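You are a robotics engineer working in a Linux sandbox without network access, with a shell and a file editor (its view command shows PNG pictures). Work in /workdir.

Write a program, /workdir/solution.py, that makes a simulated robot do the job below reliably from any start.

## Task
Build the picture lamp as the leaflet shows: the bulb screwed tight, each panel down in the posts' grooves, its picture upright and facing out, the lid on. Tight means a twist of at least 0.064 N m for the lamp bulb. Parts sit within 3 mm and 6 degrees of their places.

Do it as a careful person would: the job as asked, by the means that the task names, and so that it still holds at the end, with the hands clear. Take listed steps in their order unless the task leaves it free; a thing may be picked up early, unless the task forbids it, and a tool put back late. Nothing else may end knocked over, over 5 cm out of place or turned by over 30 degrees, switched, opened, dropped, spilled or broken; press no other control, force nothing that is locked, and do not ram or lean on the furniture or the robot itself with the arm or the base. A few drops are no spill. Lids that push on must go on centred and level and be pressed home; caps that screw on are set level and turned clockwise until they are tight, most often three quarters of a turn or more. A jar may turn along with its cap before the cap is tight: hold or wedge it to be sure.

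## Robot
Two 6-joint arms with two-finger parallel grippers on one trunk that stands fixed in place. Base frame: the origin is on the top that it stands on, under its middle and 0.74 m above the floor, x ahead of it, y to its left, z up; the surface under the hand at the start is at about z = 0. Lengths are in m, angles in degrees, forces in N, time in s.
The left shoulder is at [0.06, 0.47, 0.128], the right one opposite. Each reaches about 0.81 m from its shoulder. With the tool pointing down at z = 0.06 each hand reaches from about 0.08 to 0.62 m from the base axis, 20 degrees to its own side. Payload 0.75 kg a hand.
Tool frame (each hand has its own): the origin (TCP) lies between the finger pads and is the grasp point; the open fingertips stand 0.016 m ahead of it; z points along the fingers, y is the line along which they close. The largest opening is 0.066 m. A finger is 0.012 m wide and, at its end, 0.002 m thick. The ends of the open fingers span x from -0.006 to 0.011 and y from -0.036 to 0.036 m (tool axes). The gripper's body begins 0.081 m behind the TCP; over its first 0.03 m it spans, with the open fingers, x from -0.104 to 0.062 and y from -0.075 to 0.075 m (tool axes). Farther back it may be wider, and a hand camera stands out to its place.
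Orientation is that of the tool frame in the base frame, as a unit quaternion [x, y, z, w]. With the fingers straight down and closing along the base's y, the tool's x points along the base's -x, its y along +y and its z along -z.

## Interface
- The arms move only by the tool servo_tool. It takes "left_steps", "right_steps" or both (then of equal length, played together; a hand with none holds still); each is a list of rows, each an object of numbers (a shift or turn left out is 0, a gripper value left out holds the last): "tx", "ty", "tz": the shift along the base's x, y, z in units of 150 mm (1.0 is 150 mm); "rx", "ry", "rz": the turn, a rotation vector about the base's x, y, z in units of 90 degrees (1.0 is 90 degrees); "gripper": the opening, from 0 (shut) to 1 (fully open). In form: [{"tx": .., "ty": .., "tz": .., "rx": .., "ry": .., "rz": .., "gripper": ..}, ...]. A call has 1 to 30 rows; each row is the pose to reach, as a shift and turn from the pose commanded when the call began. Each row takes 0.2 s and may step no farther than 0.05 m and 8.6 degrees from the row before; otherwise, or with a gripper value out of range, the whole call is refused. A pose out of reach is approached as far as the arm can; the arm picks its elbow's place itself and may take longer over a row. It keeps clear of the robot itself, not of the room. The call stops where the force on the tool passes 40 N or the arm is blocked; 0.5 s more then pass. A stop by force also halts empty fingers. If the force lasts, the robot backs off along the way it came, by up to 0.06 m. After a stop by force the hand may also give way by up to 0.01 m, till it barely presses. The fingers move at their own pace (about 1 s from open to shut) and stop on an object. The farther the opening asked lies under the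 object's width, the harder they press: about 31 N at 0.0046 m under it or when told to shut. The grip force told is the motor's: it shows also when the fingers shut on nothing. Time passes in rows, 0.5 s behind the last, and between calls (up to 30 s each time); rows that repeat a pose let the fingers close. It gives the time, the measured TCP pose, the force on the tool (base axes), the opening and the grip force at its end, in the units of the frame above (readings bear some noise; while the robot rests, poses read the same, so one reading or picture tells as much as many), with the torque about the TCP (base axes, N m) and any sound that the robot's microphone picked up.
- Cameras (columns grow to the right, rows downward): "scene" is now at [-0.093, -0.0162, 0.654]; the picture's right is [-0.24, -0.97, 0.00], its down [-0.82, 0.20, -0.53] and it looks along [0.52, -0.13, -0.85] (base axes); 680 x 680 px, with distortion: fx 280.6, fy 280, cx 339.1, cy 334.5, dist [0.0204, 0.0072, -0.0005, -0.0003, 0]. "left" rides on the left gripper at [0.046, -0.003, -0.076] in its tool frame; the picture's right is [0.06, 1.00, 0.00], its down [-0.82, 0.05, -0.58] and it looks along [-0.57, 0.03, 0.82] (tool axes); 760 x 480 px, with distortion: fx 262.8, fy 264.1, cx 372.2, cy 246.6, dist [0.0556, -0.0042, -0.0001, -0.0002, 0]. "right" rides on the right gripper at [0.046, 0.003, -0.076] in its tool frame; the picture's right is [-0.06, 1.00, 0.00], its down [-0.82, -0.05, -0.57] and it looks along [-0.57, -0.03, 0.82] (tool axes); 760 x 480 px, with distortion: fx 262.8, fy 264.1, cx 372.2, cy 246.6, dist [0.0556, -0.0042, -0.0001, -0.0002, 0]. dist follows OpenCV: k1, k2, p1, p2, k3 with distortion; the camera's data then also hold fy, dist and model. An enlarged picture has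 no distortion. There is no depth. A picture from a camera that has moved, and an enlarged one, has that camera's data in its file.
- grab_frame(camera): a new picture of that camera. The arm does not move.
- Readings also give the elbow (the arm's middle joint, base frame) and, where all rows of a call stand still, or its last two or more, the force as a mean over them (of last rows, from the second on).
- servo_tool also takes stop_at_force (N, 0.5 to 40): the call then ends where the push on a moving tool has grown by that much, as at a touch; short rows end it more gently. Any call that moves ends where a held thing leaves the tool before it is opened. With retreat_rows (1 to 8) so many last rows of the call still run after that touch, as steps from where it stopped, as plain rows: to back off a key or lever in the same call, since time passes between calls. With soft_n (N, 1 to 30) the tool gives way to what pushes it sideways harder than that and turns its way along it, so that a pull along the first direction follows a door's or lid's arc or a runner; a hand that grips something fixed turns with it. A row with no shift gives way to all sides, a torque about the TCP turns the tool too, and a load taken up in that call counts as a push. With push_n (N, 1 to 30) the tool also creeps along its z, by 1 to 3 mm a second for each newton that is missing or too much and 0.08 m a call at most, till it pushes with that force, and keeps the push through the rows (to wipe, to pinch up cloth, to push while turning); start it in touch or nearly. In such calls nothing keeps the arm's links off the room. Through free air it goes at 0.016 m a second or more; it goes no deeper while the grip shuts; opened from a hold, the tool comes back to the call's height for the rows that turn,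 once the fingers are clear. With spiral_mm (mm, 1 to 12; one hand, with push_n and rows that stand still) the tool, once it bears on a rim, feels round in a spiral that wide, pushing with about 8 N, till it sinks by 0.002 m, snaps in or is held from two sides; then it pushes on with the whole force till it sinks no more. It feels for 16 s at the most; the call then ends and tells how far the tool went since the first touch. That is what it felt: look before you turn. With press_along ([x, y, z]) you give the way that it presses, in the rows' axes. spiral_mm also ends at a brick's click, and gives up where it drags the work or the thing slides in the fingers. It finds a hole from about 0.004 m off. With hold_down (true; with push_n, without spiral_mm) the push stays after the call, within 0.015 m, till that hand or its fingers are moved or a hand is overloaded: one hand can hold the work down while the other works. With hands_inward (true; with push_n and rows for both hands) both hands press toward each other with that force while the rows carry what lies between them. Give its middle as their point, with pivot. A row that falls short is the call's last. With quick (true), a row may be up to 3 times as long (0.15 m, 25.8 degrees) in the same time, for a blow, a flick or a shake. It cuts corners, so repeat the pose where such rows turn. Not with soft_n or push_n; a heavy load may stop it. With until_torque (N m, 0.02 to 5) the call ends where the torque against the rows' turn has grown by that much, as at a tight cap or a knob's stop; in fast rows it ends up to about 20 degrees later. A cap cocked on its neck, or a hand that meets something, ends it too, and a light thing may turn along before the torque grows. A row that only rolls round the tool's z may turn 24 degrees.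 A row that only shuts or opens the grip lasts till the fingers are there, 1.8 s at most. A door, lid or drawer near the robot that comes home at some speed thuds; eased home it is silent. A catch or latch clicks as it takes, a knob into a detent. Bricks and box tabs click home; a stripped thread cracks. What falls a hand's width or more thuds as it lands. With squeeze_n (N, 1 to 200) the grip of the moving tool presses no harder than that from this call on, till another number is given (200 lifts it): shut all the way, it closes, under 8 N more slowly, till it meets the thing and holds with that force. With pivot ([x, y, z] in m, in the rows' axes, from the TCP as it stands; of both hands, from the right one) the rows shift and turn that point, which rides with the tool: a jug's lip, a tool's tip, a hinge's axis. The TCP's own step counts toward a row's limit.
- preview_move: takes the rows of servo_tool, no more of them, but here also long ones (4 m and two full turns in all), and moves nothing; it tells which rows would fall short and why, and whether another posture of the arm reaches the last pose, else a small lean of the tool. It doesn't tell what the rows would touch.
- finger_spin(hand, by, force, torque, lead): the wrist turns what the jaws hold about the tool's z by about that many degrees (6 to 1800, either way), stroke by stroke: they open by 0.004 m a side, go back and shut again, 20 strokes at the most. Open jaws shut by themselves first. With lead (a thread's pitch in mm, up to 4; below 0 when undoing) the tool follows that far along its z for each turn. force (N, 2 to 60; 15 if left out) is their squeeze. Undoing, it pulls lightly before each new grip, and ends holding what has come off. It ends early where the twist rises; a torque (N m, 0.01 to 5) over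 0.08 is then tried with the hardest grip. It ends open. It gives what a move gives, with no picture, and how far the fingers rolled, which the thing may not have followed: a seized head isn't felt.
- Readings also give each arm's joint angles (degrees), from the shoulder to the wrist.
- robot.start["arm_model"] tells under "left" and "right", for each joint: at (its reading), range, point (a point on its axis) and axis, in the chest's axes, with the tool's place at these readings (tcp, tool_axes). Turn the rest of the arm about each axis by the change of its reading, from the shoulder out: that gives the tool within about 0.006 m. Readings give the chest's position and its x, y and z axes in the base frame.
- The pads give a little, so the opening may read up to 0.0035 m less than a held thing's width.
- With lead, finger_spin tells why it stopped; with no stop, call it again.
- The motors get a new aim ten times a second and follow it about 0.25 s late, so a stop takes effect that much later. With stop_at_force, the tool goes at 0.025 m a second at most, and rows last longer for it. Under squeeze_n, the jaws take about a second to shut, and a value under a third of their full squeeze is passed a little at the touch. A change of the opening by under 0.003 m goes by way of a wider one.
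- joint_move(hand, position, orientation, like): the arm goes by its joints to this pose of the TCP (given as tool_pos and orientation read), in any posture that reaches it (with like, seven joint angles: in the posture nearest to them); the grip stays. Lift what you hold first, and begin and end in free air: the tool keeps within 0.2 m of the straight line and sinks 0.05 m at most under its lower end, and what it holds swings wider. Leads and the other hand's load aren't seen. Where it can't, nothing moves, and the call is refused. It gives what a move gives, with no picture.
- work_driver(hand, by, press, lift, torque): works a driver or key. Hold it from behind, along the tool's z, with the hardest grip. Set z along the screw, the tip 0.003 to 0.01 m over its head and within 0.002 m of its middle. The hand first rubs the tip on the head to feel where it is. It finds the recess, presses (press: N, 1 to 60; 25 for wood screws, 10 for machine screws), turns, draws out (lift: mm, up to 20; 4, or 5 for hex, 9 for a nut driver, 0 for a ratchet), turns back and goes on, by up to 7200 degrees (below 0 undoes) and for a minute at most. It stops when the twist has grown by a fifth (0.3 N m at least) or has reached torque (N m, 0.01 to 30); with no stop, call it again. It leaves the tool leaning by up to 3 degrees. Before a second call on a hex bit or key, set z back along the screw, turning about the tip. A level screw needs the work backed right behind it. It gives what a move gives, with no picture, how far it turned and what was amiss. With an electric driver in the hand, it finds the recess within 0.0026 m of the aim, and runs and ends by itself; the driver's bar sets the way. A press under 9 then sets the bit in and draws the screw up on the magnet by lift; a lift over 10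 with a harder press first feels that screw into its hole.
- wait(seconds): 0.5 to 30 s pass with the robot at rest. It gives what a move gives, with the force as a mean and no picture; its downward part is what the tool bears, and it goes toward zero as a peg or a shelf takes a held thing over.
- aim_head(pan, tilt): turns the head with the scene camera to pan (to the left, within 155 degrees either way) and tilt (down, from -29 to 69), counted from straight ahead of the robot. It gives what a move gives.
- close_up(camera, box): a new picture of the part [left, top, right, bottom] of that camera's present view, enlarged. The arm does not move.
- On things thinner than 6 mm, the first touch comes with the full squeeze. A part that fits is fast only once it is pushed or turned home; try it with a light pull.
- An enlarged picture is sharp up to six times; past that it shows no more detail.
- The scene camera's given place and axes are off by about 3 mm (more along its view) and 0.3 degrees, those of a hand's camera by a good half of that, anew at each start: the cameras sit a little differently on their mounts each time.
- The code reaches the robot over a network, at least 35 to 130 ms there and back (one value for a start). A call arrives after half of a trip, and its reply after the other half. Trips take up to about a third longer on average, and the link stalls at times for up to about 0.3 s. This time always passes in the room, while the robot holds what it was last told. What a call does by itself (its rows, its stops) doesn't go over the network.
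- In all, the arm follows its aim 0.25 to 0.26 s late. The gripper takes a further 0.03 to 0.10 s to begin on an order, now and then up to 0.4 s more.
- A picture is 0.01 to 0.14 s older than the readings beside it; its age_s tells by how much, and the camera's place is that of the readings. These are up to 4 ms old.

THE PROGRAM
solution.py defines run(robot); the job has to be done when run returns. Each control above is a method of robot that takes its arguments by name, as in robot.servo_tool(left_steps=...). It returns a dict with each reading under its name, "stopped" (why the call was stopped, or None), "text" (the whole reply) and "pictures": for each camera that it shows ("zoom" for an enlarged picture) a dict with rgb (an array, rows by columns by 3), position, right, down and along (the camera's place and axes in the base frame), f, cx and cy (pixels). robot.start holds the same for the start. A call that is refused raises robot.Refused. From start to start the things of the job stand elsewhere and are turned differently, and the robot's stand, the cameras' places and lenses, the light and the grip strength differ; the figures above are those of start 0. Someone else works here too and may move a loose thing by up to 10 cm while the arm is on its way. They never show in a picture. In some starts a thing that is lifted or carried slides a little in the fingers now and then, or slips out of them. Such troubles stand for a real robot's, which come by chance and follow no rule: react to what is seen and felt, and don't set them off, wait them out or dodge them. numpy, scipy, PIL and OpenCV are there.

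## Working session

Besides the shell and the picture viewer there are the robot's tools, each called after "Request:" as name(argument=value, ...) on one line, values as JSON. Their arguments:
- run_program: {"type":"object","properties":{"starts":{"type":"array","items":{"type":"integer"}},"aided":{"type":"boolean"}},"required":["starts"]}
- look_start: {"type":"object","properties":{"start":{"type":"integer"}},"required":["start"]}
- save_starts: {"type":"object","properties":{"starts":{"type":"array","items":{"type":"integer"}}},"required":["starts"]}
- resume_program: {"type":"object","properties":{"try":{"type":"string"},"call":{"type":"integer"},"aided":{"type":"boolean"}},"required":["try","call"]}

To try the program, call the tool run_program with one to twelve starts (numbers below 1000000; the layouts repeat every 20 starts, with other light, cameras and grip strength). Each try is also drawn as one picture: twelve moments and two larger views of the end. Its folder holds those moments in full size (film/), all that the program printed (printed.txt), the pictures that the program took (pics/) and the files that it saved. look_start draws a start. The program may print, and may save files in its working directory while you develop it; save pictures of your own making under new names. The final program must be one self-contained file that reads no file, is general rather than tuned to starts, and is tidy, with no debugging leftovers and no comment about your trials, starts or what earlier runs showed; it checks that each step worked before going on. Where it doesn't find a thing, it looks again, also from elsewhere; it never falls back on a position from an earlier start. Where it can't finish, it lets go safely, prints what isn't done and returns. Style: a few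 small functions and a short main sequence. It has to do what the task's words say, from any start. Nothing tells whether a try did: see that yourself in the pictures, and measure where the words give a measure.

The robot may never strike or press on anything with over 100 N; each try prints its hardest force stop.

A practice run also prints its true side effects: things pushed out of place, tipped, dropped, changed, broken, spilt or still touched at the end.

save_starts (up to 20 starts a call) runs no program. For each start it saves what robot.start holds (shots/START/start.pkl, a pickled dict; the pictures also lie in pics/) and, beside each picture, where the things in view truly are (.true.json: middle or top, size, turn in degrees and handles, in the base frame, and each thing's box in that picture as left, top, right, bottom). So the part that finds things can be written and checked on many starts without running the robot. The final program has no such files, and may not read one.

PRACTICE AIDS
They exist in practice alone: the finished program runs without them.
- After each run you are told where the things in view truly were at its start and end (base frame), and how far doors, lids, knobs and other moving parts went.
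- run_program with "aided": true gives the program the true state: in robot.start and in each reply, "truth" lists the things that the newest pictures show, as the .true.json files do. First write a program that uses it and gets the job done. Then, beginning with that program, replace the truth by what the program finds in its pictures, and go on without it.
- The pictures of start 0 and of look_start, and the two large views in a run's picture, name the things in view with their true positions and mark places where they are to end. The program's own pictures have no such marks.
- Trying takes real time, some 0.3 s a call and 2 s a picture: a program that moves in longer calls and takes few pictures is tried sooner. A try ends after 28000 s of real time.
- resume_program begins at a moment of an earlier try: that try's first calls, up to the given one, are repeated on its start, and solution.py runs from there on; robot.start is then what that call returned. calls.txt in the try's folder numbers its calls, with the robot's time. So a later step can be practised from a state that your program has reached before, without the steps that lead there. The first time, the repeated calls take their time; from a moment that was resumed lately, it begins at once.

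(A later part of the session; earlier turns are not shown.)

```bash
cd /workdir && wc -l src/*.py && cat src/a_geom.py src/b_shape.py src/c_kit.py
```

```text
  101 src/a_geom.py
   83 src/b_shape.py
   69 src/c_kit.py
  186 src/d_view.py
  294 src/e_arm.py
  126 src/f_find.py
  172 src/g_bench.py
  308 src/h_steps.py
 1339 total
"""Builds the picture lamp: the bulb, four posts, four picture panels and the lid.

Every part is found by fitting its outline to the pictures. The same fits tell where the hands truly
are and how a part sits in the fingers, so each part is lined up by sight and checked afterwards.
Poses are 4 x 4 matrices in the robot's base frame; lengths are in m and angles in radians.
"""
import collections
import contextlib
import copy
import functools
import itertools

import cv2
import numpy as np
from scipy.spatial import ConvexHull
from scipy.spatial.transform import Rotation

MM, DEG = 0.001, np.pi / 180
QUARTER = np.pi / 2


class Trouble(Exception):
    """A step did not work."""


class Missing(Trouble):
    """A thing does not show where it was expected."""


# ---------------------------------------------------------------- poses

def shift(x=0.0, y=0.0, z=0.0):
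    pose = np.eye(4)
    pose[:3, 3] = x, y, z
    return pose


def turn(x=0.0, y=0.0, z=0.0):
    pose = np.eye(4)
    pose[:3, :3] = cv2.Rodrigues(np.array([x, y, z], float))[0]
    return pose


def inverse(pose):
    return np.linalg.inv(pose)


def motion(six):
    """The pose made of a shift and a rotation vector."""
    return shift(*six[:3]) @ turn(*six[3:])


def about(frame, six):
    """The motion six, given in the frame's axes and about its origin, as one in the base frame."""
    return frame @ motion(six) @ inverse(frame)


def six_of(pose):
    return np.r_[pose[:3, 3], Rotation.from_matrix(pose[:3, :3]).as_rotvec()]


def offset(goal, pose):
    """The shift and rotation vector, in base axes, that lead from pose to goal."""
    return np.r_[goal[:3, 3] - pose[:3, 3], six_of(goal @ inverse(pose))[3:]]


def carry(pose, points):
    return np.asarray(points) @ pose[:3, :3].T + pose[:3, 3]


def length(vectors):
    return np.linalg.norm(vectors, axis=-1)


def yaw_of(pose):
    return np.arctan2(pose[1, 0], pose[0, 0])


def tilt_of(pose):
    return np.arccos(np.clip(pose[2, 2], -1, 1))


def wrap(angle, period=2 * np.pi):
    return (angle + period / 2) % period - period / 2


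def around(pose, count=4):
    return [turn(z=2 * np.pi * index / count) @ pose for index in range(count)]


def spread(mm, degrees):
    """The covariance of a pose that is uncertain by so much along and about each axis."""
    return np.diag(np.r_[np.ones(3) * mm * MM, np.ones(3) * degrees * DEG] ** 2 + 1e-14)


def recast(doubt, frame, other):
    """A covariance that is given in the frame's axes, in those of the other frame."""
    slopes = np.array([six_of(about(inverse(other) @ frame, 1e-6 * axis)) for axis in np.eye(6)]).T / 1e-6
    return slopes @ doubt @ slopes.T


# ---------------------------------------------------------------- shapes (given in mm)

def block(xs, ys, zs):
    return np.array(list(itertools.product(xs, ys, zs)), float)


def ring(radius, z, sides=32):
    angles = np.arange(sides) * 2 * np.pi / sides
    return np.c_[radius * np.cos(angles), radius * np.sin(angles), np.full(sides, z)]


def square(half, z, x=0.0, y=0.0):
    return np.array([[x + a * half, y + b * half, z] for a, b in ((1, 1), (-1, 1), (-1, -1), (1, -1))])


def lathe(*profile):
    return np.vstack([ring(radius, z) for radius, z in profile])


class Shape:
    """Convex pieces, each given by its corners, and closed lines (points, normal) drawn on them."""

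    def __init__(self, pieces, lines=()):
        self.pieces = [np.array(piece) * MM for piece in pieces]
        self.corners = np.vstack(self.pieces)
        self.planes, edges = [], []
        for piece in self.pieces:
            hull = ConvexHull(piece)
            self.planes.append(np.unique(hull.equations.round(7), axis=0))
            normals = hull.equations[:, :3]
            for face, corner in np.ndindex(hull.neighbors.shape):
                other = hull.neighbors[face, corner]
                if other > face and normals[face] @ normals[other] < 0.99999:
                    edges.append([*piece[np.delete(hull.simplices[face], corner)], normals[face], normals[other]])
        self.sharp = [edge[2] @ edge[3] < 0.5 for edge in edges]
        for points, normal in lines:
            edges += [[a * MM, b * MM, normal, normal] for a, b in zip(points, np.roll(points, 1, axis=0))]
        self.sharp = np.r_[self.sharp, np.ones(len(edges) - len(self.sharp))] > 0
        self.edges = np.array(edges, float)

    def outline(self, eye, step):
        """Points on the edges that show from the eye, an angle of step apart, and the edges' directions."""
        start, end, first, second = self.edges.transpose(1, 0, 2)
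        faces = [((eye - start) * normal).sum(1) > 0 for normal in (first, second)]
        shown = (faces[0] ^ faces[1]) | (faces[0] & self.sharp)
        start, way = start[shown], (end - start)[shown]
        sizes = length(np.cross(way, start - eye)) / length(start - eye) / length(start + way - eye)
        marks = np.interp(np.arange(step / 2, sizes.sum() - 1e-9, step), np.cumsum([0, *sizes]), range(len(way) + 1))
        edge = marks.astype(int)
        points = start[edge] + way[edge] * (marks - edge)[:, None]
        seam = (self.distances(points) < 0.02 * MM).sum(0) > 1
        return points[~seam], (way / length(way)[:, None])[edge[~seam]]

    def distances(self, points):
        """For each piece, how far at least the points lie outside it."""
        return np.array([(points @ planes[:, :3].T + planes[:, 3]).max(1) for planes in self.planes])

    def hides(self, eye, points, margin):
        """Which points lie in or behind the shape, grown by the margin."""
        hidden = np.zeros(len(points), bool)
        for planes in self.planes:
            slope = (points - eye) @ planes[:, :3].T + 1e-12
            cut = (margin - planes[:, 3] - planes[:, :3] @ eye) / slope
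            hidden |= np.where(slope < 0, cut, 0).max(1, initial=0) < np.where(slope > 0, cut, 1).min(1, initial=1)
        return hidden


class Body:
    """A shape at a pose. Where it hides other things, it is taken to be larger by its margin."""

    def __init__(self, name, shape, pose, margin=0.7 * MM):
        self.name, self.shape, self.pose, self.margin = name, shape, pose, margin

    def at(self, pose):
        return Body(self.name, self.shape, pose, self.margin)

    def corners(self):
        return carry(self.pose, self.shape.corners)

    def middle(self):
        return carry(self.pose, (self.shape.corners.min(0) + self.shape.corners.max(0)) / 2)


# ---------------------------------------------------------------- the kit (given in mm and degrees)

class Kind(Shape):
    """A kind of part, with its origin under its middle.

    foot: how high it stands at first; looks: the turns at which it looks different; rolls: those about its own
    axis when it has fallen over; skin, air: points that show its colour and points that do not; badge: a second
    colour and points that show it; grip, width, grips: the height at which it is held, its width there and the
    turns of the hand; play: how far it may turn in the fingers, about the tool's axes; depth: how far it sinks
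    into its seat.
    """

    def __init__(self, pieces, *, skin, air, grip, width, play, depth, looks, grips=range(0, 360, 30), rolls=(),
                 foot=0, badge=None, lines=()):
        super().__init__(pieces, lines)
        self.skin, self.air, self.badge, self.play = skin, air, badge, play
        self.grip, self.width, self.depth, self.grips = grip * MM, width * MM, depth * MM, np.radians(grips)
        self.opening = self.width + 0.018
        self.standing = [shift(z=foot * MM) @ turn(z=yaw * DEG) for yaw in looks]
        flat = shift(z=self.width / 2) @ turn(y=QUARTER) @ shift(z=-skin[:, 2].mean() * MM)
        self.lying = [turn(z=yaw * DEG) @ flat @ turn(z=roll * DEG) for yaw in range(0, 360, 4) for roll in rolls]


def chamfered(xs, ys, top_xs, top_ys):
    return np.vstack([block(xs, ys, (12, 94.2)), block(top_xs, top_ys, (96,))])


def part(name, pose, margin=0.7 * MM):
    return Body(name, PARTS[name][0], pose, margin)


UP, NOTHING = (0, 0, 1), np.zeros((0, 3))
BASE = Kind([block((-54, 54), (-54, 54), (0, 25.5)), lathe((13, 25.6), (13, 44))],
            lines=[(square(6.33, 25.5, x, y), UP) for x, y, _ in square(40, 0)] + [(ring(8.83, 44), UP)],
            skin=lathe((28, 25), (46, 25)), air=ring(88, 10), badge=("white", ring(11, 44)),
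            grip=45, width=26, play=(0.7, 2, 2), depth=0, looks=range(0, 90, 3))
BULB = Kind([lathe((3.5, 0), (6.6, 3.3), (6.6, 17.8)),
             lathe((10.4, 18), (12.5, 19.9), (12.5, 52.8), (11.15, 58.5), (7.65, 63), (1.8, 65))],
            skin=lathe((7, 30), (7, 52)), air=ring(27, 40),
            grip=47, width=24.5, play=(0.3, 1, 0), depth=8, looks=[0], rolls=[0])
POST = Kind([chamfered((-3, 8), (-3, 8), (-3, 6.9), (-3, 6.9)),
             chamfered((-8, -0.4), (-8, -0.4), (-8, -1.5), (-8, -1.5)),
             chamfered((-8, -3), (3.4, 8), (-8, -3), (4.5, 6.9)),
             chamfered((3.4, 8), (-8, -3), (4.5, 6.9), (-8, -3))],
            skin=block((-4, 4), (-4, 4), range(18, 97, 6)), air=lathe((19, 12), (19, 96)), foot=5,
            grip=86, width=16, play=(0.4, 1.5, 0.4), depth=12,
            looks=range(0, 360, 10), grips=range(0, 360, 90), rolls=range(0, 360, 90))
PANEL = Kind([block((-1.55, 1.55), np.linspace(-35.3, 35.3, 7), (0, 82))],  # its picture faces +x
             skin=block((0,), range(-30, 31, 10), (40, 58, 76)), air=block((0,), (-45, 45), range(40, 77, 9)), foot=3,
             grip=74, width=3, play=(0.2, 1, 0.3), depth=84, looks=range(0, 180, 6), grips=(90, 270))
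LID = Kind([block((-53, 53), (-53, 53), (0, 10.3)), lathe((10.8, 21.7), (10.8, 39.8), (8.6, 42))],
           skin=lathe((28, 16), (46, 12)), air=ring(85, 5), badge=("yellow", ring(6, 38)),
           grip=42, width=21.5, play=(0.7, 2, 2), depth=8, looks=range(0, 90, 3))

PANELS = ["white panel", "yellow panel", "blue panel", "green panel"]  # as in the leaflet, anticlockwise from above
PARTS = {"base": (BASE, "red"), "bulb": (BULB, "white"), "post": (POST, "red"), "lid": (LID, "red"),
         **{name: (PANEL, name.split()[0]) for name in PANELS}}
SEATS = {BULB: shift(z=0.036), POST: shift(0.04, 0.04, 0.0137), PANEL: shift(0.0415, 0, 0.0257), LID: shift(z=0.1017)}
TIGHT_BULB = shift(z=0.0273)

RACK = Shape([block((-9, 9), (-60, 60), (0, 22))])
TRUNK = Body("trunk", Shape([lathe((58, 0), (58, 30)), lathe(*((22, z) for z in range(30, 400, 30)))]), np.eye(4))
PALM = Shape([np.vstack([block((-30, 30), (-75, 75), (-81, -150)), block((-104, 62), (-25, 25), (-81, -150))]),
              block((25, 70), (-25, 25), (-60, -110))])
FINGER = Shape([np.vstack([block((-0.9, 8.3), (0, 0.6), (17,)), block((-13.5, 32.3), (0,), (-58,)),
                           block((-10, 24.8), (25,), (-58,))])],
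               [(np.array([[4.6, 0, -6.6], [1.2, 0, -24], [4.6, 0, -6.6], [9.3, 0, -24]]), (0, -1, 0))])
```

```bash
cd /workdir && cat src/d_view.py
```

```text
# ---------------------------------------------------------------- fitting shapes to pictures

EDGE_WEIGHT = 0.3  # of one edge point, per square pixel
Fit = collections.namedtuple("Fit", "move six knowledge found points")
# Logarithms of red and blue over green, and a quarter of that of the brightness, less those of the table.
COLOURS = {"table": (0, 0, -0.03), "red": (0.55, 0.1, -0.15), "white": (-0.16, 0.28, 0.03), "grey": (-0.22, 0.33, -0.25),
           "yellow": (-0.04, -0.42, -0.06), "blue": (-0.45, 0.52, -0.07), "green": (-0.48, -0.12, -0.07)}


def wood_tint(tints):
    return np.median(tints[tints[..., 0] - tints[..., 1] > 0.3], axis=0)


def camera_pose(picture):
    pose = shift(*picture["position"])
    pose[:3, :3] = Rotation.from_matrix(np.c_[picture["right"], picture["down"], picture["along"]]).as_matrix()
    return pose


class View:
    """A picture without distortion, with the pose of its camera."""

    def __init__(self, picture):
        self.pose = camera_pose(picture)
        self.focal = np.array([picture["f"], picture.get("fy", picture["f"])])
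        self.centre = np.array([picture["cx"], picture["cy"]])
        self.rgb = np.ascontiguousarray(picture["rgb"], np.uint8)
        if picture.get("dist") is not None:
            lens = np.array([[self.focal[0], 0, self.centre[0]], [0, self.focal[1], self.centre[1]], [0, 0, 1]])
            self.rgb = cv2.undistort(self.rgb, lens, np.array(picture["dist"], float))
        self.size = np.array(self.rgb.shape[1::-1])
        self.tones = np.log(cv2.GaussianBlur(self.rgb.astype(np.float32), (0, 0), 0.8) + 40)
        self.wanted = np.ones(self.rgb.shape[:2], np.float32)

    def tints(self):
        red, green, blue = np.log(cv2.blur(self.rgb, (3, 3)).astype(np.float32) + 10).transpose(2, 0, 1)
        return np.dstack([red - green, blue - green, (red + green + blue) / 12])

    def unlikeness(self, table):
        """For each colour, how far each pixel is from it, given the tint of the table."""
        tints = self.tints() - table
        return {colour: length(tints - np.float32(tint)) for colour, tint in COLOURS.items()}

    def keep_to(self, colours, table):
        """From now on, only edges next to one of these colours count."""
        far = self.unlikeness(table)
        near = np.min([far[colour] for colour in colours], axis=0) < np.min([*far.values()], axis=0) + 0.06
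        self.wanted = cv2.dilate(np.float32(near), np.ones((9, 9)))

    def project(self, points):
        local = carry(inverse(self.pose), points)
        return local[..., :2] / np.maximum(local[..., 2:], 0.005) * self.focal + self.centre

    def crop(self, points, border):
        """The part of the view that shows the points and a border, in m, around them."""
        pixels, part = self.project(points), copy.copy(self)
        border = 10 + border * self.focal[0] / length(points[0] - self.pose[:3, 3])
        low = np.clip(pixels.min(0) - border, 0, self.size - 40).astype(int)
        high = np.clip(pixels.max(0) + border, low + 40, self.size).astype(int)
        window = np.s_[low[1]:high[1], low[0]:high[0]]
        part.rgb, part.tones, part.wanted = self.rgb[window], self.tones[window], self.wanted[window]
        part.centre, part.size = self.centre - low, high - low
        return part

    def holds(self, pixels, border=3):
        return ((pixels > border) & (pixels < self.size - 1 - border)).all(-1)

    def shows(self, points, bodies, own=None):
        """Which points are in the picture and not behind one of the bodies."""
        seen = self.holds(self.project(points))
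        for body in bodies:
            local = inverse(body.pose)
            margin = -0.05 * MM if body is own else body.margin
            seen[seen] = ~body.shape.hides(carry(local, self.pose[:3, 3]), carry(local, points[seen]), margin)
        return seen

    def pixel_size(self, body):
        return length(body.middle() - self.pose[:3, 3]) / self.focal[0]

    def outline(self, bodies, others=(), step=4):
        """Visible points on the bodies' edges, about step pixels apart, and the edges' normals in the picture."""
        found = []
        for body in bodies:
            eye = carry(inverse(body.pose), self.pose[:3, 3])
            points, along = body.shape.outline(eye, step / self.focal[0])
            pair = carry(body.pose, np.stack([points, points + along * 0.1 * MM], 1))
            found.append(pair[self.shows(pair[:, 0], [*bodies, *others], body)])
        pairs = np.vstack(found)
        way = np.diff(self.project(pairs), axis=1)[:, 0]
        return pairs[:, 0], np.c_[-way[:, 1], way[:, 0]] / (length(way)[:, None] + 1e-12)

    def edge_maps(self, scale, pad):
        """For each of 12 directions, how clearly an edge runs across it, in a picture shrunk by scale."""
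        small, wanted = (cv2.resize(picture, None, fx=1 / scale, fy=1 / scale, interpolation=cv2.INTER_AREA)
                         for picture in (self.tones, self.wanted))
        across, down = (cv2.Sobel(small, cv2.CV_32F, *order) / 4 for order in ((1, 0), (0, 1)))
        total = np.sqrt((across ** 2 + down ** 2).sum(2)) + 1e-6
        maps = []
        for angle in np.arange(12) * np.pi / 12:
            share = length(across * float(np.cos(angle)) + down * float(np.sin(angle))) / total
            maps.append(cv2.GaussianBlur(wanted * share ** 12 * total ** 2 / (total ** 2 + 0.15 ** 2), (0, 0), 0.8))
        return np.pad(maps, ((0, 0), (pad, pad), (pad, pad)), constant_values=0.1)

    def search(self, choices, others, reach, grain):
        """Slides each choice of bodies over the picture; gives (score, choice, shift in pixels), best first."""
        scale = max(1.0, grain / self.pixel_size(choices[0][0]))
        pad = int(np.ceil(reach / self.pixel_size(choices[0][0]) / scale))
        maps, results = self.edge_maps(scale, pad + 1), []
        for index, bodies in enumerate(choices):
            points, normals = self.outline(bodies, others, 2 * scale)
            pixels = np.rint((self.project(points) + 0.5) / scale + 0.5).astype(int)
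            ways = np.rint(np.arctan2(normals[:, 1], normals[:, 0]) * 12 / np.pi).astype(int) % 12
            score = np.zeros((2 * pad + 1, 2 * pad + 1), np.float32)
            for way, (u, v) in zip(ways, pixels):
                score += maps[way, v:v + 2 * pad + 1, u:u + 2 * pad + 1]
            _, best, _, place = cv2.minMaxLoc(score)
            results.append((best / (len(points) + 10), index, (np.array(place) - pad) * scale))
        return sorted(results, key=lambda result: -result[0]), scale

    def edges_near(self, pixels, normals, width):
        """How far along its normal the likeliest edge lies from each pixel, and how clear it is."""
        steps = np.arange(-np.ceil(2.5 * width) - 2, np.ceil(2.5 * width) + 2.1, 0.5)
        grid = pixels[:, None] + normals[:, None] * steps[:, None]
        along = (normals[:, ::-1] * [1, -1])[:, None]
        profile = sum(cv2.remap(self.tones, (grid + side * along).astype(np.float32), None, cv2.INTER_CUBIC,
                                borderMode=cv2.BORDER_REPLICATE) for side in (-3, -1.5, 0, 1.5, 3)) / 5
        slope = length(profile[:, 2:] - profile[:, :-2])
        before, here, after = slope[:, :-2], slope[:, 1:-1], slope[:, 2:]
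        places = steps[2:-2] + 0.25 * (before - after) / np.minimum(before - 2 * here + after, -1e-9)
        clear = np.where((here > before) & (here >= after), here ** 2 / (here ** 2 + 0.03 ** 2), 0)
        clear *= cv2.remap(self.wanted, np.float32(grid[:, 2:-2]), None, cv2.INTER_NEAREST)
        best = np.arange(len(pixels)), (clear * here ** 0.3 * np.exp(-0.5 * (steps[2:-2] / width) ** 2)).argmax(1)
        return np.where(clear[best] > 0, places[best], 0), clear[best]

    def slopes(self, points, frame):
        """How the points' pixels change with a small motion of the frame that carries them."""
        steps = [frame @ motion(1e-5 * axis) @ inverse(frame) for axis in np.eye(6)]
        return np.stack([self.project(carry(step, points)) - self.project(points) for step in steps], -1) / 1e-5

    def slid(self, bodies, frame, doubt, six, slide):
        """The likeliest motion, from six on, that shifts the bodies' picture by slide pixels."""
        middle = np.mean([body.middle() for body in bodies], axis=0)
        aim = self.project(carry(about(frame, six), middle)) + slide
        for _ in range(3):
            point = carry(about(frame, six), middle)
            slopes = self.slopes(point, frame @ shift(*six[:3]))
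            six = six + doubt @ slopes.T @ inverse(slopes @ doubt @ slopes.T) @ (aim - self.project(point))
        return six

    def refine(self, bodies, others, frame, doubt, six, width):
        """Moves the bodies together, from six on, till their edges lie on those of the picture."""
        prior = inverse(doubt)
        for near in np.geomspace(max(width, 1.5), 1.5, 8).tolist() + [1.5] * 2:
            move = about(frame, six)
            points, normals = self.outline([body.at(move @ body.pose) for body in bodies], others)
            if len(points) < 15:
                return Fit(np.eye(4), np.zeros(6), np.zeros((6, 6)), 0.0, 0)
            miss, clear = self.edges_near(self.project(points), normals, near)
            weight = clear / (1 + (miss / near) ** 2 / (0.25 if near < 2 else 1)) ** 2 * EDGE_WEIGHT
            slopes = np.einsum("na,nak->nk", normals, self.slopes(points, frame @ shift(*six[:3])))
            knowledge, pull = slopes.T * weight @ slopes, prior * (near / 1.5) ** 2
            six = six + np.linalg.solve(knowledge + pull, slopes.T @ (weight * miss) - pull @ six)
        found = np.sum(clear * np.exp(-0.5 * miss ** 2)) / (len(points) + 5)
        return Fit(about(frame, six), six, knowledge, found, len(points))

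    def fit(self, bodies, others, frame, doubt, reach, tries=16):
        """Finds the bodies within reach of their poses; the motion and its doubt are in the frame's axes."""
        guesses = np.random.default_rng(0).multivariate_normal(np.zeros(6), doubt, tries // 2)
        guesses = np.vstack([np.zeros(6), guesses, -guesses])
        guesses = [self.slid(bodies, frame, doubt, six, self.slide_back(bodies, frame, six)) for six in guesses]
        choices = [[body.at(about(frame, six) @ body.pose) for body in bodies] for six in guesses]
        ranking, scale = self.search(choices, others, reach, max(0.8 * MM, reach / 20))
        picked = ranking[:2]
        for entry in ranking:
            if len(picked) < 3 + tries // 30 and all(length(entry[2] - other[2]) > 2 * scale for other in picked):
                picked.append(entry)
        starts = [self.slid(bodies, frame, doubt, guesses[index], slide) for _, index, slide in picked]
        starts.append(np.zeros(6))
        fits = [self.refine(bodies, others, frame, doubt, six, wide * scale) for six in starts for wide in (1, 2.5)]
        return max(fits, key=lambda fit: fit.found - 0.003 * fit.six @ inverse(doubt) @ fit.six)

    def slide_back(self, bodies, frame, six):
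        middle = np.mean([body.middle() for body in bodies], axis=0)
        return self.project(middle) - self.project(carry(about(frame, six), middle))
```

```bash
cd /workdir && cat src/e_arm.py
```

```text
# ---------------------------------------------------------------- the arms

UPPER_ARM, FOREARM, HAND = np.array([0.05955, 0, 0.3]), 0.3, 0.1997
WIDEST = 0.066
OVER_PARTS, OVER_CARDS = 0.14, 0.225
DOWN = turn(y=np.pi)
WAIST, SHOULDER, ELBOW, TWIST, WRIST, ROLL = range(6)
ROW_KEYS = ("tx", "ty", "tz", "rx", "ry", "rz")
ROW_UNITS = np.array([0.15] * 3 + [QUARTER] * 3)
LOCAL_ERROR = spread(1.2, 0.25)


class Arm:
    """One arm: its kinematics, the lag of its soft joints, and how far its readings are from the truth."""

    def __init__(self, robot, side):
        self.robot, self.side = robot, side
        model = robot.start["arm_model"][side]
        self.shoulder = np.add(model["point"][1], robot.start["chest position"]).round(3)
        self.limits = np.radians(model["range"])[[0, 1, 3, 4, 5, 6]]
        self.home = shift(0.22, 0.7 * self.shoulder[1], 0.31) @ DOWN
        # Offsets of the six joints, an error of the arm's stand and a last error that holds only nearby.
        self.errors, self.doubt = np.zeros(18), np.zeros((18, 18))
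        self.doubt[:6, :6] = np.diag(np.radians([1.3, 0.8, 0.8, 2.5, 2, 2.5]) ** 2)
        self.doubt[6:12, 6:12], self.doubt[12:, 12:] = spread([7, 7, 3], [0.15, 0.15, 0.5]), LOCAL_ERROR
        self.joints, self.aim, self.way, self.gap = None, None, np.zeros(6), None
        self.held, self.source, self.sighted, self.obstacles = None, None, False, TRUNK.corners()
        self.read(robot.start)
        self.lens = View(robot.start["pictures"][side])
        self.mount, self.table = inverse(self.forward(self.joints)) @ self.lens.pose, wood_tint(self.lens.tints())
        fit = self.lens.fit(self.fingers(), [], self.lens.pose, spread(2, 0.1), 6 * MM, tries=40)
        self.mount = inverse(self.pose()) @ inverse(fit.move) @ self.lens.pose

    def forward(self, joints):
        waist, shoulder, elbow, twist, wrist, roll = joints
        return (shift(*self.shoulder) @ turn(z=waist) @ turn(y=shoulder) @ shift(*UPPER_ARM)
                @ turn(y=elbow - QUARTER) @ shift(FOREARM) @ turn(twist) @ turn(y=wrist) @ turn(roll)
                @ shift(HAND) @ turn(y=QUARTER))

    def backward(self, pose):
        """The joint angles at which the tool reads as this pose; not numbers if it is out of reach."""
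        x, y, z = pose[:3, 3] - HAND * pose[:3, 2] - self.shoulder
        upper, span, bend = length(UPPER_ARM), length([x, y, z]), np.arctan2(UPPER_ARM[0], UPPER_ARM[2])
        if not 0.05 < span < upper + FOREARM:
            return np.full(6, np.nan)
        waist = np.arctan2(y, x)
        elbow = np.arccos((span ** 2 - upper ** 2 - FOREARM ** 2) / (2 * upper * FOREARM)) + bend
        shoulder = np.arccos(z / span) - np.arccos((span ** 2 + upper ** 2 - FOREARM ** 2) / (2 * span * upper)) - bend
        rest = inverse(turn(z=waist) @ turn(y=shoulder + elbow - QUARTER)) @ pose @ turn(y=-QUARTER)
        return np.array([waist, shoulder, elbow, np.arctan2(rest[1, 0], -rest[2, 0]),
                         np.arccos(np.clip(rest[0, 0], -1, 1)), np.arctan2(rest[0, 1], rest[0, 2])])

    def pose(self, joints=None, errors=None):
        """Where the tool truly is at these readings."""
        joints = self.joints if joints is None else joints
        errors = self.errors if errors is None else errors
        return motion(errors[6:12]) @ self.forward(joints + errors[:6]) @ motion(errors[12:])

    def joints_for(self, pose):
        errors = self.errors
        return self.backward(inverse(motion(errors[6:12])) @ pose @ inverse(motion(errors[12:]))) - errors[:6]

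    def room(self, joints):
        """The angle left to the nearest joint limit, a stretched elbow or a straight wrist."""
        if np.isnan(joints).any():
            return -1.0
        return min(*(joints - self.limits[:, 0]), *(self.limits[:, 1] - joints),
                   joints[2] - 27 * DEG, joints[WRIST] - 12 * DEG, 110 * DEG - abs(joints[3]))

    @staticmethod
    def lag(joints):
        """How far each joint sags under the arm's weight, and how far friction keeps it behind."""
        lever = length(UPPER_ARM) * np.sin(joints[1] + 0.196) + FOREARM * np.sin(joints[1] + joints[2])
        return (np.radians([0, 3.35 * lever - 0.25, 0.43, 0, 0, 0]),
                np.radians([0.15, 1.8 * lever + 0.33, 0.48, 0.18, 0.2, 0.2]))

    def read(self, reply):
        pose = shift(*reply[self.side + "_tool_pos"])
        pose[:3, :3] = Rotation.from_quat(reply[self.side + "_orientation"]).as_matrix()
        joints = self.backward(pose)
        if self.joints is not None:
            keep = np.r_[np.ones(12), np.full(6, np.exp(-length(joints - self.joints) / 2))]
            self.errors, self.doubt = self.errors * keep, self.doubt * np.outer(keep, keep)
            self.doubt[12:, 12:] += LOCAL_ERROR * (1.01 - keep[-1] ** 2)
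        self.joints, self.gap = joints, reply[self.side + "_finger_gap"]
        self.reply = reply  #DEV
        return reply

    def restate(self, joints):
        """Goes to these joint angles by an absolute order, after which the commanded pose is known."""
        self.aim, self.way = joints - self.lag(joints)[0], np.zeros(6)
        pose = self.forward(self.aim)
        self.read(self.robot.joint_move(hand=self.side, position=pose[:3, 3].tolist(),
                                        orientation=Rotation.from_matrix(pose[:3, :3]).as_quat().tolist()))

    def send(self, aims, gap=None, **options):
        """Plays rows of commanded joint angles."""
        for first in range(0, len(aims), 30):
            batch, start = aims[first:first + 30], self.forward(self.aim)
            rows = [dict(zip(ROW_KEYS, (offset(self.forward(aim), start) / ROW_UNITS).tolist())) for aim in batch]
            if gap is not None:
                rows[0]["gripper"] = float(min(gap / WIDEST, 1))
            reply = self.read(self.robot.servo_tool(**{self.side + "_steps": rows}, **options))
            self.aim = batch[-1]
            if reply["stopped"]:
                self.aim = self.joints
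                raise Trouble(f"the {self.side} arm was stopped: {reply['stopped']}")

    def follow(self, path, gap=None, rest=True):
        """Leads each joint along the path by its lag; at rest, no joint is left straining against friction."""
        aims, last = [], self.joints
        for joints in path:
            sag, friction = self.lag(joints)
            self.way = np.clip(self.way + (joints - last) / (0.15 * DEG), -1, 1)
            aims.append(joints - sag + friction * self.way)
            last = joints
        if rest:
            aims += [aims[-1]] * 2 + [last - sag]
            self.way = np.zeros(6)
        self.send(aims, gap)

    def line(self, goal, step):
        """Joint angles along the straight way to the goal."""
        start = self.pose()
        way = offset(goal, start)
        count = int(max(length(way[:3]) / step, length(way[3:]) / (5 * DEG))) + 1
        path = [self.joints_for(shift(*way[:3] * part) @ about(shift(*start[:3, 3]), np.r_[0, 0, 0, way[3:] * part]) @ start)
                for part in np.arange(1, count + 1) / count]
        if min(map(self.room, path)) < -4 * DEG:
            raise Trouble(f"the {self.side} arm does not reach there")
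        path = np.unwrap([self.joints, *path], axis=0)[1:]
        return list(np.clip(path, *(self.limits + [DEG, -DEG]).T))

    def swing(self, start, end):
        """Joint angles from start to end, evenly and with a soft beginning and end."""
        poses = [self.forward(start + (end - start) * part) for part in np.linspace(0, 1, 9)]
        ways = np.array([offset(b, a) for a, b in zip(poses, poses[1:])])
        count = int(8 * max(length(ways[:, :3]).max() / 0.03, length(ways[:, 3:]).max() / (7 * DEG))) + 1
        parts = np.cumsum([0.4] + [1] * count + [0.4])
        return [start + (end - start) * part for part in parts / parts[-1]]

    def above(self, pose, level=OVER_PARTS):
        """The pose, raised till the hand and its load are over the level, and leaning as the reach needs."""
        corners = np.vstack([body.corners() for body in self.hand(pose, 0)])
        lowest = corners[:, 2].min()
        pivot = shift(*corners[corners[:, 2] < lowest + 0.02, :2].mean(0), lowest)
        axis = np.cross(pose[:3, 3] - self.shoulder, UP)
        for lean in np.arange(15) * 3 * DEG:
            raised = shift(z=max(0, level - lowest)) @ about(pivot, np.r_[0, 0, 0, axis / length(axis) * lean]) @ pose
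            if self.joints_for(raised)[ELBOW] > 38 * DEG:
                break
        return raised

    def hand(self, pose, gap):
        """The bodies of the hand at this pose, and its load."""
        return [Body("palm", PALM, pose), *self.fingers(pose, gap), *self.load(pose)]

    def clearance(self, pose, gap, points):
        near = points[length(points - pose[:3, 3]) < 0.22]
        return min(body.shape.distances(carry(inverse(body.pose), near)).min(initial=1) for body in self.hand(pose, gap))

    def move(self, goal, step=0.012, gap=None):
        self.follow(self.line(goal, step), gap)

    def routes(self, start, end):
        """Ways from start to end: low or over the leaflets, with the wrist's roll on the way, first or last."""
        high = [self.joints_for(self.above(self.pose(joints), OVER_CARDS)) for joints in (start, end)]
        for first, last in [(start, end)] + [high] * (min(map(self.room, high)) > 0):
            roll = np.eye(6)[ROLL] * (last - first)
            for between in (first, first + roll, last - roll):
                stops = [start, first, between, last, end]
                yield [joints for a, b in zip(stops, stops[1:]) if length(b - a) > 1e-3 for joints in self.swing(a, b)] or [end]

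    def travel(self, goal, gap=None):
        """Goes up, and to the pose above the goal by a way that keeps clear of the trunk and the leaflets."""
        up, end = self.line(self.above(self.pose()), 0.02), self.joints_for(self.above(goal))
        if self.room(end) < -4 * DEG:
            raise Trouble(f"the {self.side} arm does not reach there")
        end = np.clip(end, *(self.limits + [2 * DEG, -2 * DEG]).T)

        def clear(path):
            return min(self.clearance(self.pose(joints), gap or self.gap, self.obstacles) for joints in path)

        enough = min(0.03, clear([up[-1], end]) - 2 * MM)
        route = max(self.routes(up[-1], end), key=lambda path: min(enough, clear(path)))
        self.follow(up, rest=False)
        self.follow(route, gap)
        if abs(self.joints - end).max() > 2 * DEG:
            self.restate(end)

    def rest(self):
        if length(offset(self.home, self.pose())[:3]) > 0.05:
            self.travel(self.home)

    def grip(self, gap, **options):
        self.send([self.aim] * 2, gap, **options)

    def fingers(self, pose=None, gap=None):
        pose, gap = self.pose() if pose is None else pose, self.gap if gap is None else gap
        return [Body("finger", FINGER, pose @ np.diag([1, side, 1, 1]) @ shift(y=gap / 2), 1.5 * MM) for side in (1, -1)]

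    def load(self, pose=None):
        """What the fingers hold, in the base frame."""
        return [self.held.at((self.pose() if pose is None else pose) @ self.held.pose)] if self.held else []

    def look(self, bodies, reach):
        """An enlarged picture of the bodies from this hand's camera."""
        self.lens.pose = self.pose() @ self.mount
        points = self.lens.outline(bodies, self.fingers())[0]
        if len(points) == 0:
            raise Trouble(f"the {bodies[0].name} is out of sight")
        part = self.lens.crop(points, reach)
        low = np.rint(self.lens.centre - part.centre).astype(int)
        view = View(self.robot.close_up(camera=self.side, box=[*low.tolist(), *(low + part.size).tolist()])["pictures"]["zoom"])
        view.pose = self.lens.pose
        return view

    def pose_doubt(self):
        """How the true pose hangs on the errors, and its covariance, in the tool's axes."""
        back = inverse(self.pose())
        slopes = np.array([six_of(back @ self.pose(errors=self.errors + 1e-5 * axis)) for axis in np.eye(18)]).T / 1e-5
        return slopes, slopes @ self.doubt @ slopes.T

    def learn(self, fit, doubt):
        """Takes the hand's share of a seeming motion as its error; gives the share of the things seen."""
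        before, gain = self.pose(), self.doubt @ self.pose_doubt()[0].T @ inverse(doubt)
        self.errors = self.errors + gain @ six_of(inverse(motion(fit.six)))
        self.doubt = self.doubt - gain @ (doubt - inverse(inverse(doubt) + fit.knowledge)) @ gain.T
        return self.pose() @ inverse(before) @ fit.move

    def sight(self, bodies, others, doubt, colours=()):
        """Fits the bodies in a new picture; their doubt is given in the tool's axes."""
        blur = np.sqrt(recast(doubt, self.pose(), bodies[0].pose).diagonal()[:2].max())
        best = None
        for wide, enough in ((1, 0.68), (2, 0.55), (4, 0)):
            reach = min(np.clip(3 * blur, 6 * MM, 0.04) * (1 + wide) / 2, 0.06)
            view = self.look(bodies, reach / 2)
            if colours:
                view.keep_to(colours, self.table)
            tries = 120 if wide > 1 else 16 if reach < 0.012 else 40
            fit = view.fit(bodies, [*others, *self.fingers()], self.pose(), wide ** 2 * doubt, reach, tries)
            self.debug(view, bodies, others, fit)  #DEV
            if best is None or fit.found > max(best.found + 0.05, 0.55):
                best = fit
            if best.found > enough:
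                break
        if best.found < 0.45:
            raise Missing(f"the {bodies[0].name} is not where it was expected")
        return best

    def check_load(self):
        """Makes sure that the part is still held, and sees how it sits in the fingers."""
        kind = self.held.shape
        if not kind.width / 4 < self.gap < kind.width + 4 * MM:
            name, self.held = self.held.name, None
            raise Trouble(f"the {name} is not in the fingers")
        six = self.sight(self.load(), [], spread([2, 0.5, 2], kind.play)).six
        if kind is PANEL:  # it shows edge-on, which tells too little of its distance
            six[:3] -= six[2] * np.array([-0.06, 0, 1])
        self.held.pose = motion(six) @ self.held.pose

    def without_elbow(self, goal):
        """The joint angles that bring the load nearest to the goal with the elbow as it is."""
        joints, free = self.joints.copy(), np.delete(np.eye(6), ELBOW, axis=0)
        weights = np.array([1, 1, 1, 0.01, 0.01, 0.1])
        for _ in range(3):
            here = self.pose(joints) @ self.held.pose
            slopes = np.array([offset(self.pose(joints + 1e-5 * axis) @ self.held.pose, here) for axis in free]) / 1e-5
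            joints += np.linalg.lstsq((slopes * weights).T, offset(goal, here) * weights, rcond=None)[0] @ free
        return joints

    def hover(self, goal, height):
        """Brings the load to where a turn of the shoulder alone lowers it by height onto the goal."""
        joints = self.joints_for(goal @ inverse(self.held.pose))
        if self.room(joints) < -4 * DEG:
            raise Trouble(f"the {self.side} arm does not reach there")
        joints[SHOULDER] -= height / length(goal[:2, 3] - self.shoulder[:2])
        self.move(self.pose(joints))

    def dip(self, goal, slack):
        """Lines the load up with the light joints, then lowers it just past the goal with the shoulder."""
        for _ in range(5):
            wanted = self.without_elbow(goal)
            dipped = np.where(np.arange(6) == SHOULDER, wanted, self.joints)
            miss = offset(goal, self.pose(dipped) @ self.held.pose)
            if length([*miss[:2], 0.04 * miss[5]]) < slack:
                break
            sag, friction = self.lag(self.joints)
            aim = self.joints + wanted - dipped - sag
            self.send([aim + friction * np.clip((wanted - dipped) / (0.08 * DEG), -1, 1)] * 3 + [aim])
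        way = np.eye(6)[SHOULDER] * (self.without_elbow(goal) - self.joints + 0.5 * DEG)
        self.follow([self.joints + way * part for part in (0.25, 0.5, 0.75, 1)])
```

```bash
cd /workdir && cat src/f_find.py
```

```text
# ---------------------------------------------------------------- finding the parts

AREA, CELL = np.array([[0.0, -0.48], [0.58, 0.48]]), 4 * MM
GRID = np.stack(np.meshgrid(*(np.arange(*ends, CELL) for ends in AREA.T), 0.0, indexing="ij"), -1)[:, :, 0]


def overview(robot, zoom=4):
    """The work area as one picture, put together from enlarged parts of the scene camera's view."""
    whole = robot.grab_frame(camera="scene")["pictures"]["scene"]
    plain, side = View(whole), len(whole["rgb"]) // zoom
    pixels = np.clip(plain.project(block(*AREA.T, (0, 0.06))), 0, plain.size)
    low, high = pixels.min(0), pixels.max(0)
    focal, centre = zoom * whole["f"], zoom * (plain.centre - low)
    rgb = np.zeros((*np.int32(zoom * (high - low))[::-1], 3), np.uint8)
    for left, top in itertools.product(*(np.linspace(a, b - side, int((b - a) / (side - 8)) + 1).astype(int).tolist()
                                         for a, b in zip(low, high))):
        part = robot.close_up(camera="scene", box=[left, top, left + side, top + side])["pictures"]["zoom"]
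        scale = focal / part["f"]
        place = np.c_[scale * np.eye(2), centre - scale * np.array([part["cx"], part["cy"]])]
        cv2.warpAffine(np.uint8(part["rgb"]), place, rgb.shape[1::-1], rgb, borderMode=cv2.BORDER_TRANSPARENT)
    return View(dict(whole, rgb=rgb, f=focal, fy=focal, cx=centre[0], cy=centre[1], dist=None))


class Survey:
    """Searches a view of the table: places by their colours first, then poses by their edges."""

    def __init__(self, view):
        self.view = view
        table = wood_tint(self.sample(view.tints(), GRID))
        self.colours = np.uint8(np.argmin([*view.unlikeness(table).values()], axis=0))

    def sample(self, picture, points):
        pixels = np.clip(np.rint(self.view.project(points)), 0, self.view.size - 1).astype(int)
        return picture[pixels[..., 1], pixels[..., 0]]

    def has(self, colour, points):
        return self.sample(self.colours, points) == list(COLOURS).index(colour)

    def likeness(self, name, places, attitude):
        """How well the colours suit the part, standing so at these places."""
        kind, colour = PARTS[name]

        def share(wanted, points):
            return self.has(wanted, places[..., None, :] + carry(attitude, points * MM)).mean(-1)

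        alone = 1 - np.maximum(share(colour, kind.air), 0.7 * share("white", kind.air))
        return share(colour, kind.skin) * alone * (share(*kind.badge) if kind.badge else 1)

    def suits(self, bodies):
        """How well the colours and the edges suit these bodies together."""
        points, normals = self.view.outline(bodies)
        miss, clear = self.view.edges_near(self.view.project(points), normals, 2)
        panels = [self.has(PARTS[body.name][1], carry(body.pose, PANEL.skin * MM)).mean()
                  for body in bodies if body.shape is PANEL]
        return np.mean(clear * (abs(miss) < 2)) + sum(panels)

    def places(self, name, attitudes, count=5):
        """The likeliest places of the part in one of these attitudes."""
        kind, colour = PARTS[name]
        places = GRID[self.has(colour, GRID[..., None, :] + carry(attitudes[0], kind.skin[::5] * MM)).mean(-1) > 0.1]
        some = attitudes[::len(attitudes) // 13 + 1]
        score = np.max([self.likeness(name, places, attitude) for attitude in some], axis=0)
        for _ in range(count):
            if score.max(initial=0) > 0.2:
                yield places[score.argmax()]
                score[length(places - places[score.argmax()]) < 0.025] = 0

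    def match(self, choices, others, reach):
        """The best of these choices of bodies, moved onto the picture's edges, and the share of edges found."""
        view = self.view.crop(np.vstack([body.corners() for bodies in choices for body in bodies]), reach)
        ranking, scale = view.search(choices, others, reach, 1.2 * MM)
        doubt, results = spread([20, 20, 2], [1, 1, 4]), []
        for _, index, slide in ranking[:6]:
            bodies, frame = choices[index], choices[index][0].pose
            fit = view.refine(bodies, others, frame, doubt, view.slid(bodies, frame, doubt, np.zeros(6), slide), 2 * scale)
            results.append((bodies[0].at(fit.move @ frame), fit.found))
        return max(results, key=lambda result: result[1])

    def claim(self, body):
        """Marks the body's pixels as explained."""
        for piece in body.shape.pieces:
            hull = cv2.convexHull(np.int32(self.view.project(carry(body.pose, piece))))
            cv2.fillConvexPoly(self.colours, hull, len(COLOURS))
            cv2.polylines(self.colours, [hull], True, len(COLOURS), 5)

    def find(self, name, fallen=False, doubted=()):
        """The part, among what is not yet explained; None if it does not show. Doubted poses come last."""
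        kind, finds = PARTS[name][0], []
        for attitudes in [kind.standing, kind.lying] if fallen and kind.lying else [kind.standing]:
            for place in self.places(name, attitudes, 3 if kind is POST else 5):
                body, found = self.match([[Body(name, kind, shift(*place) @ pose)] for pose in attitudes], [], 0.01)
                score = found * self.likeness(name, np.zeros(3), body.pose)
                body.score = score  #DEV
                if score > (0.45 if name in ("white panel", "post") else 0.3):
                    misses = sum(length(other.corners() - body.corners()).max() < 0.02
                                 for other in doubted if other.name == name)
                    finds.append((score * 0.7 ** misses, body))
        if not finds:
            return None
        best = max(finds, key=lambda find: find[0])[1]
        self.claim(best)
        return self.facing(best) if kind is PANEL else best

    def facing(self, panel):
        """The panel, turned so that its x points the way its picture faces: that side is darker in the middle."""
        middle, rim = (np.median(self.sample(self.view.rgb, carry(panel.pose, block((0,), ys, range(40, 61, 2)) * MM)).sum(1))
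                       for ys in (range(-8, 9), (-27, -26, 26, 27)))
        front_seen = carry(inverse(panel.pose), self.view.pose[:3, 3])[0] > 0
        return panel if front_seen == (middle < 0.85 * rim) else panel.at(panel.pose @ turn(z=np.pi))

    def free_room(self, leaving):
        """For each cell of the table, the distance to the nearest thing other than the bodies that will leave."""
        leaving = [Body(body.name, body.shape, body.pose, 3 * MM) for body in leaving]
        free = self.has("table", GRID) | ~self.view.shows(GRID.reshape(-1, 3), leaving).reshape(GRID.shape[:2])
        return CELL * cv2.distanceTransform(cv2.medianBlur(np.uint8(free), 3), cv2.DIST_L2, 5)

    def cards(self):
        """Points on fences around the large white patches: the leaflets that stand on the table."""
        white = cv2.morphologyEx(np.uint8(self.has("white", GRID)), cv2.MORPH_OPEN, np.ones((3, 3)))
        fences = np.zeros_like(white)
        for outline in cv2.findContours(white, cv2.RETR_EXTERNAL, cv2.CHAIN_APPROX_SIMPLE)[0]:
            if cv2.contourArea(outline) * CELL ** 2 > 0.005:
                cv2.polylines(fences, [cv2.convexHull(outline)], True, 1)
        return np.vstack([GRID[fences > 0] + [0, 0, height] for height in (0.05, 0.1, 0.15, 0.2)])
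```

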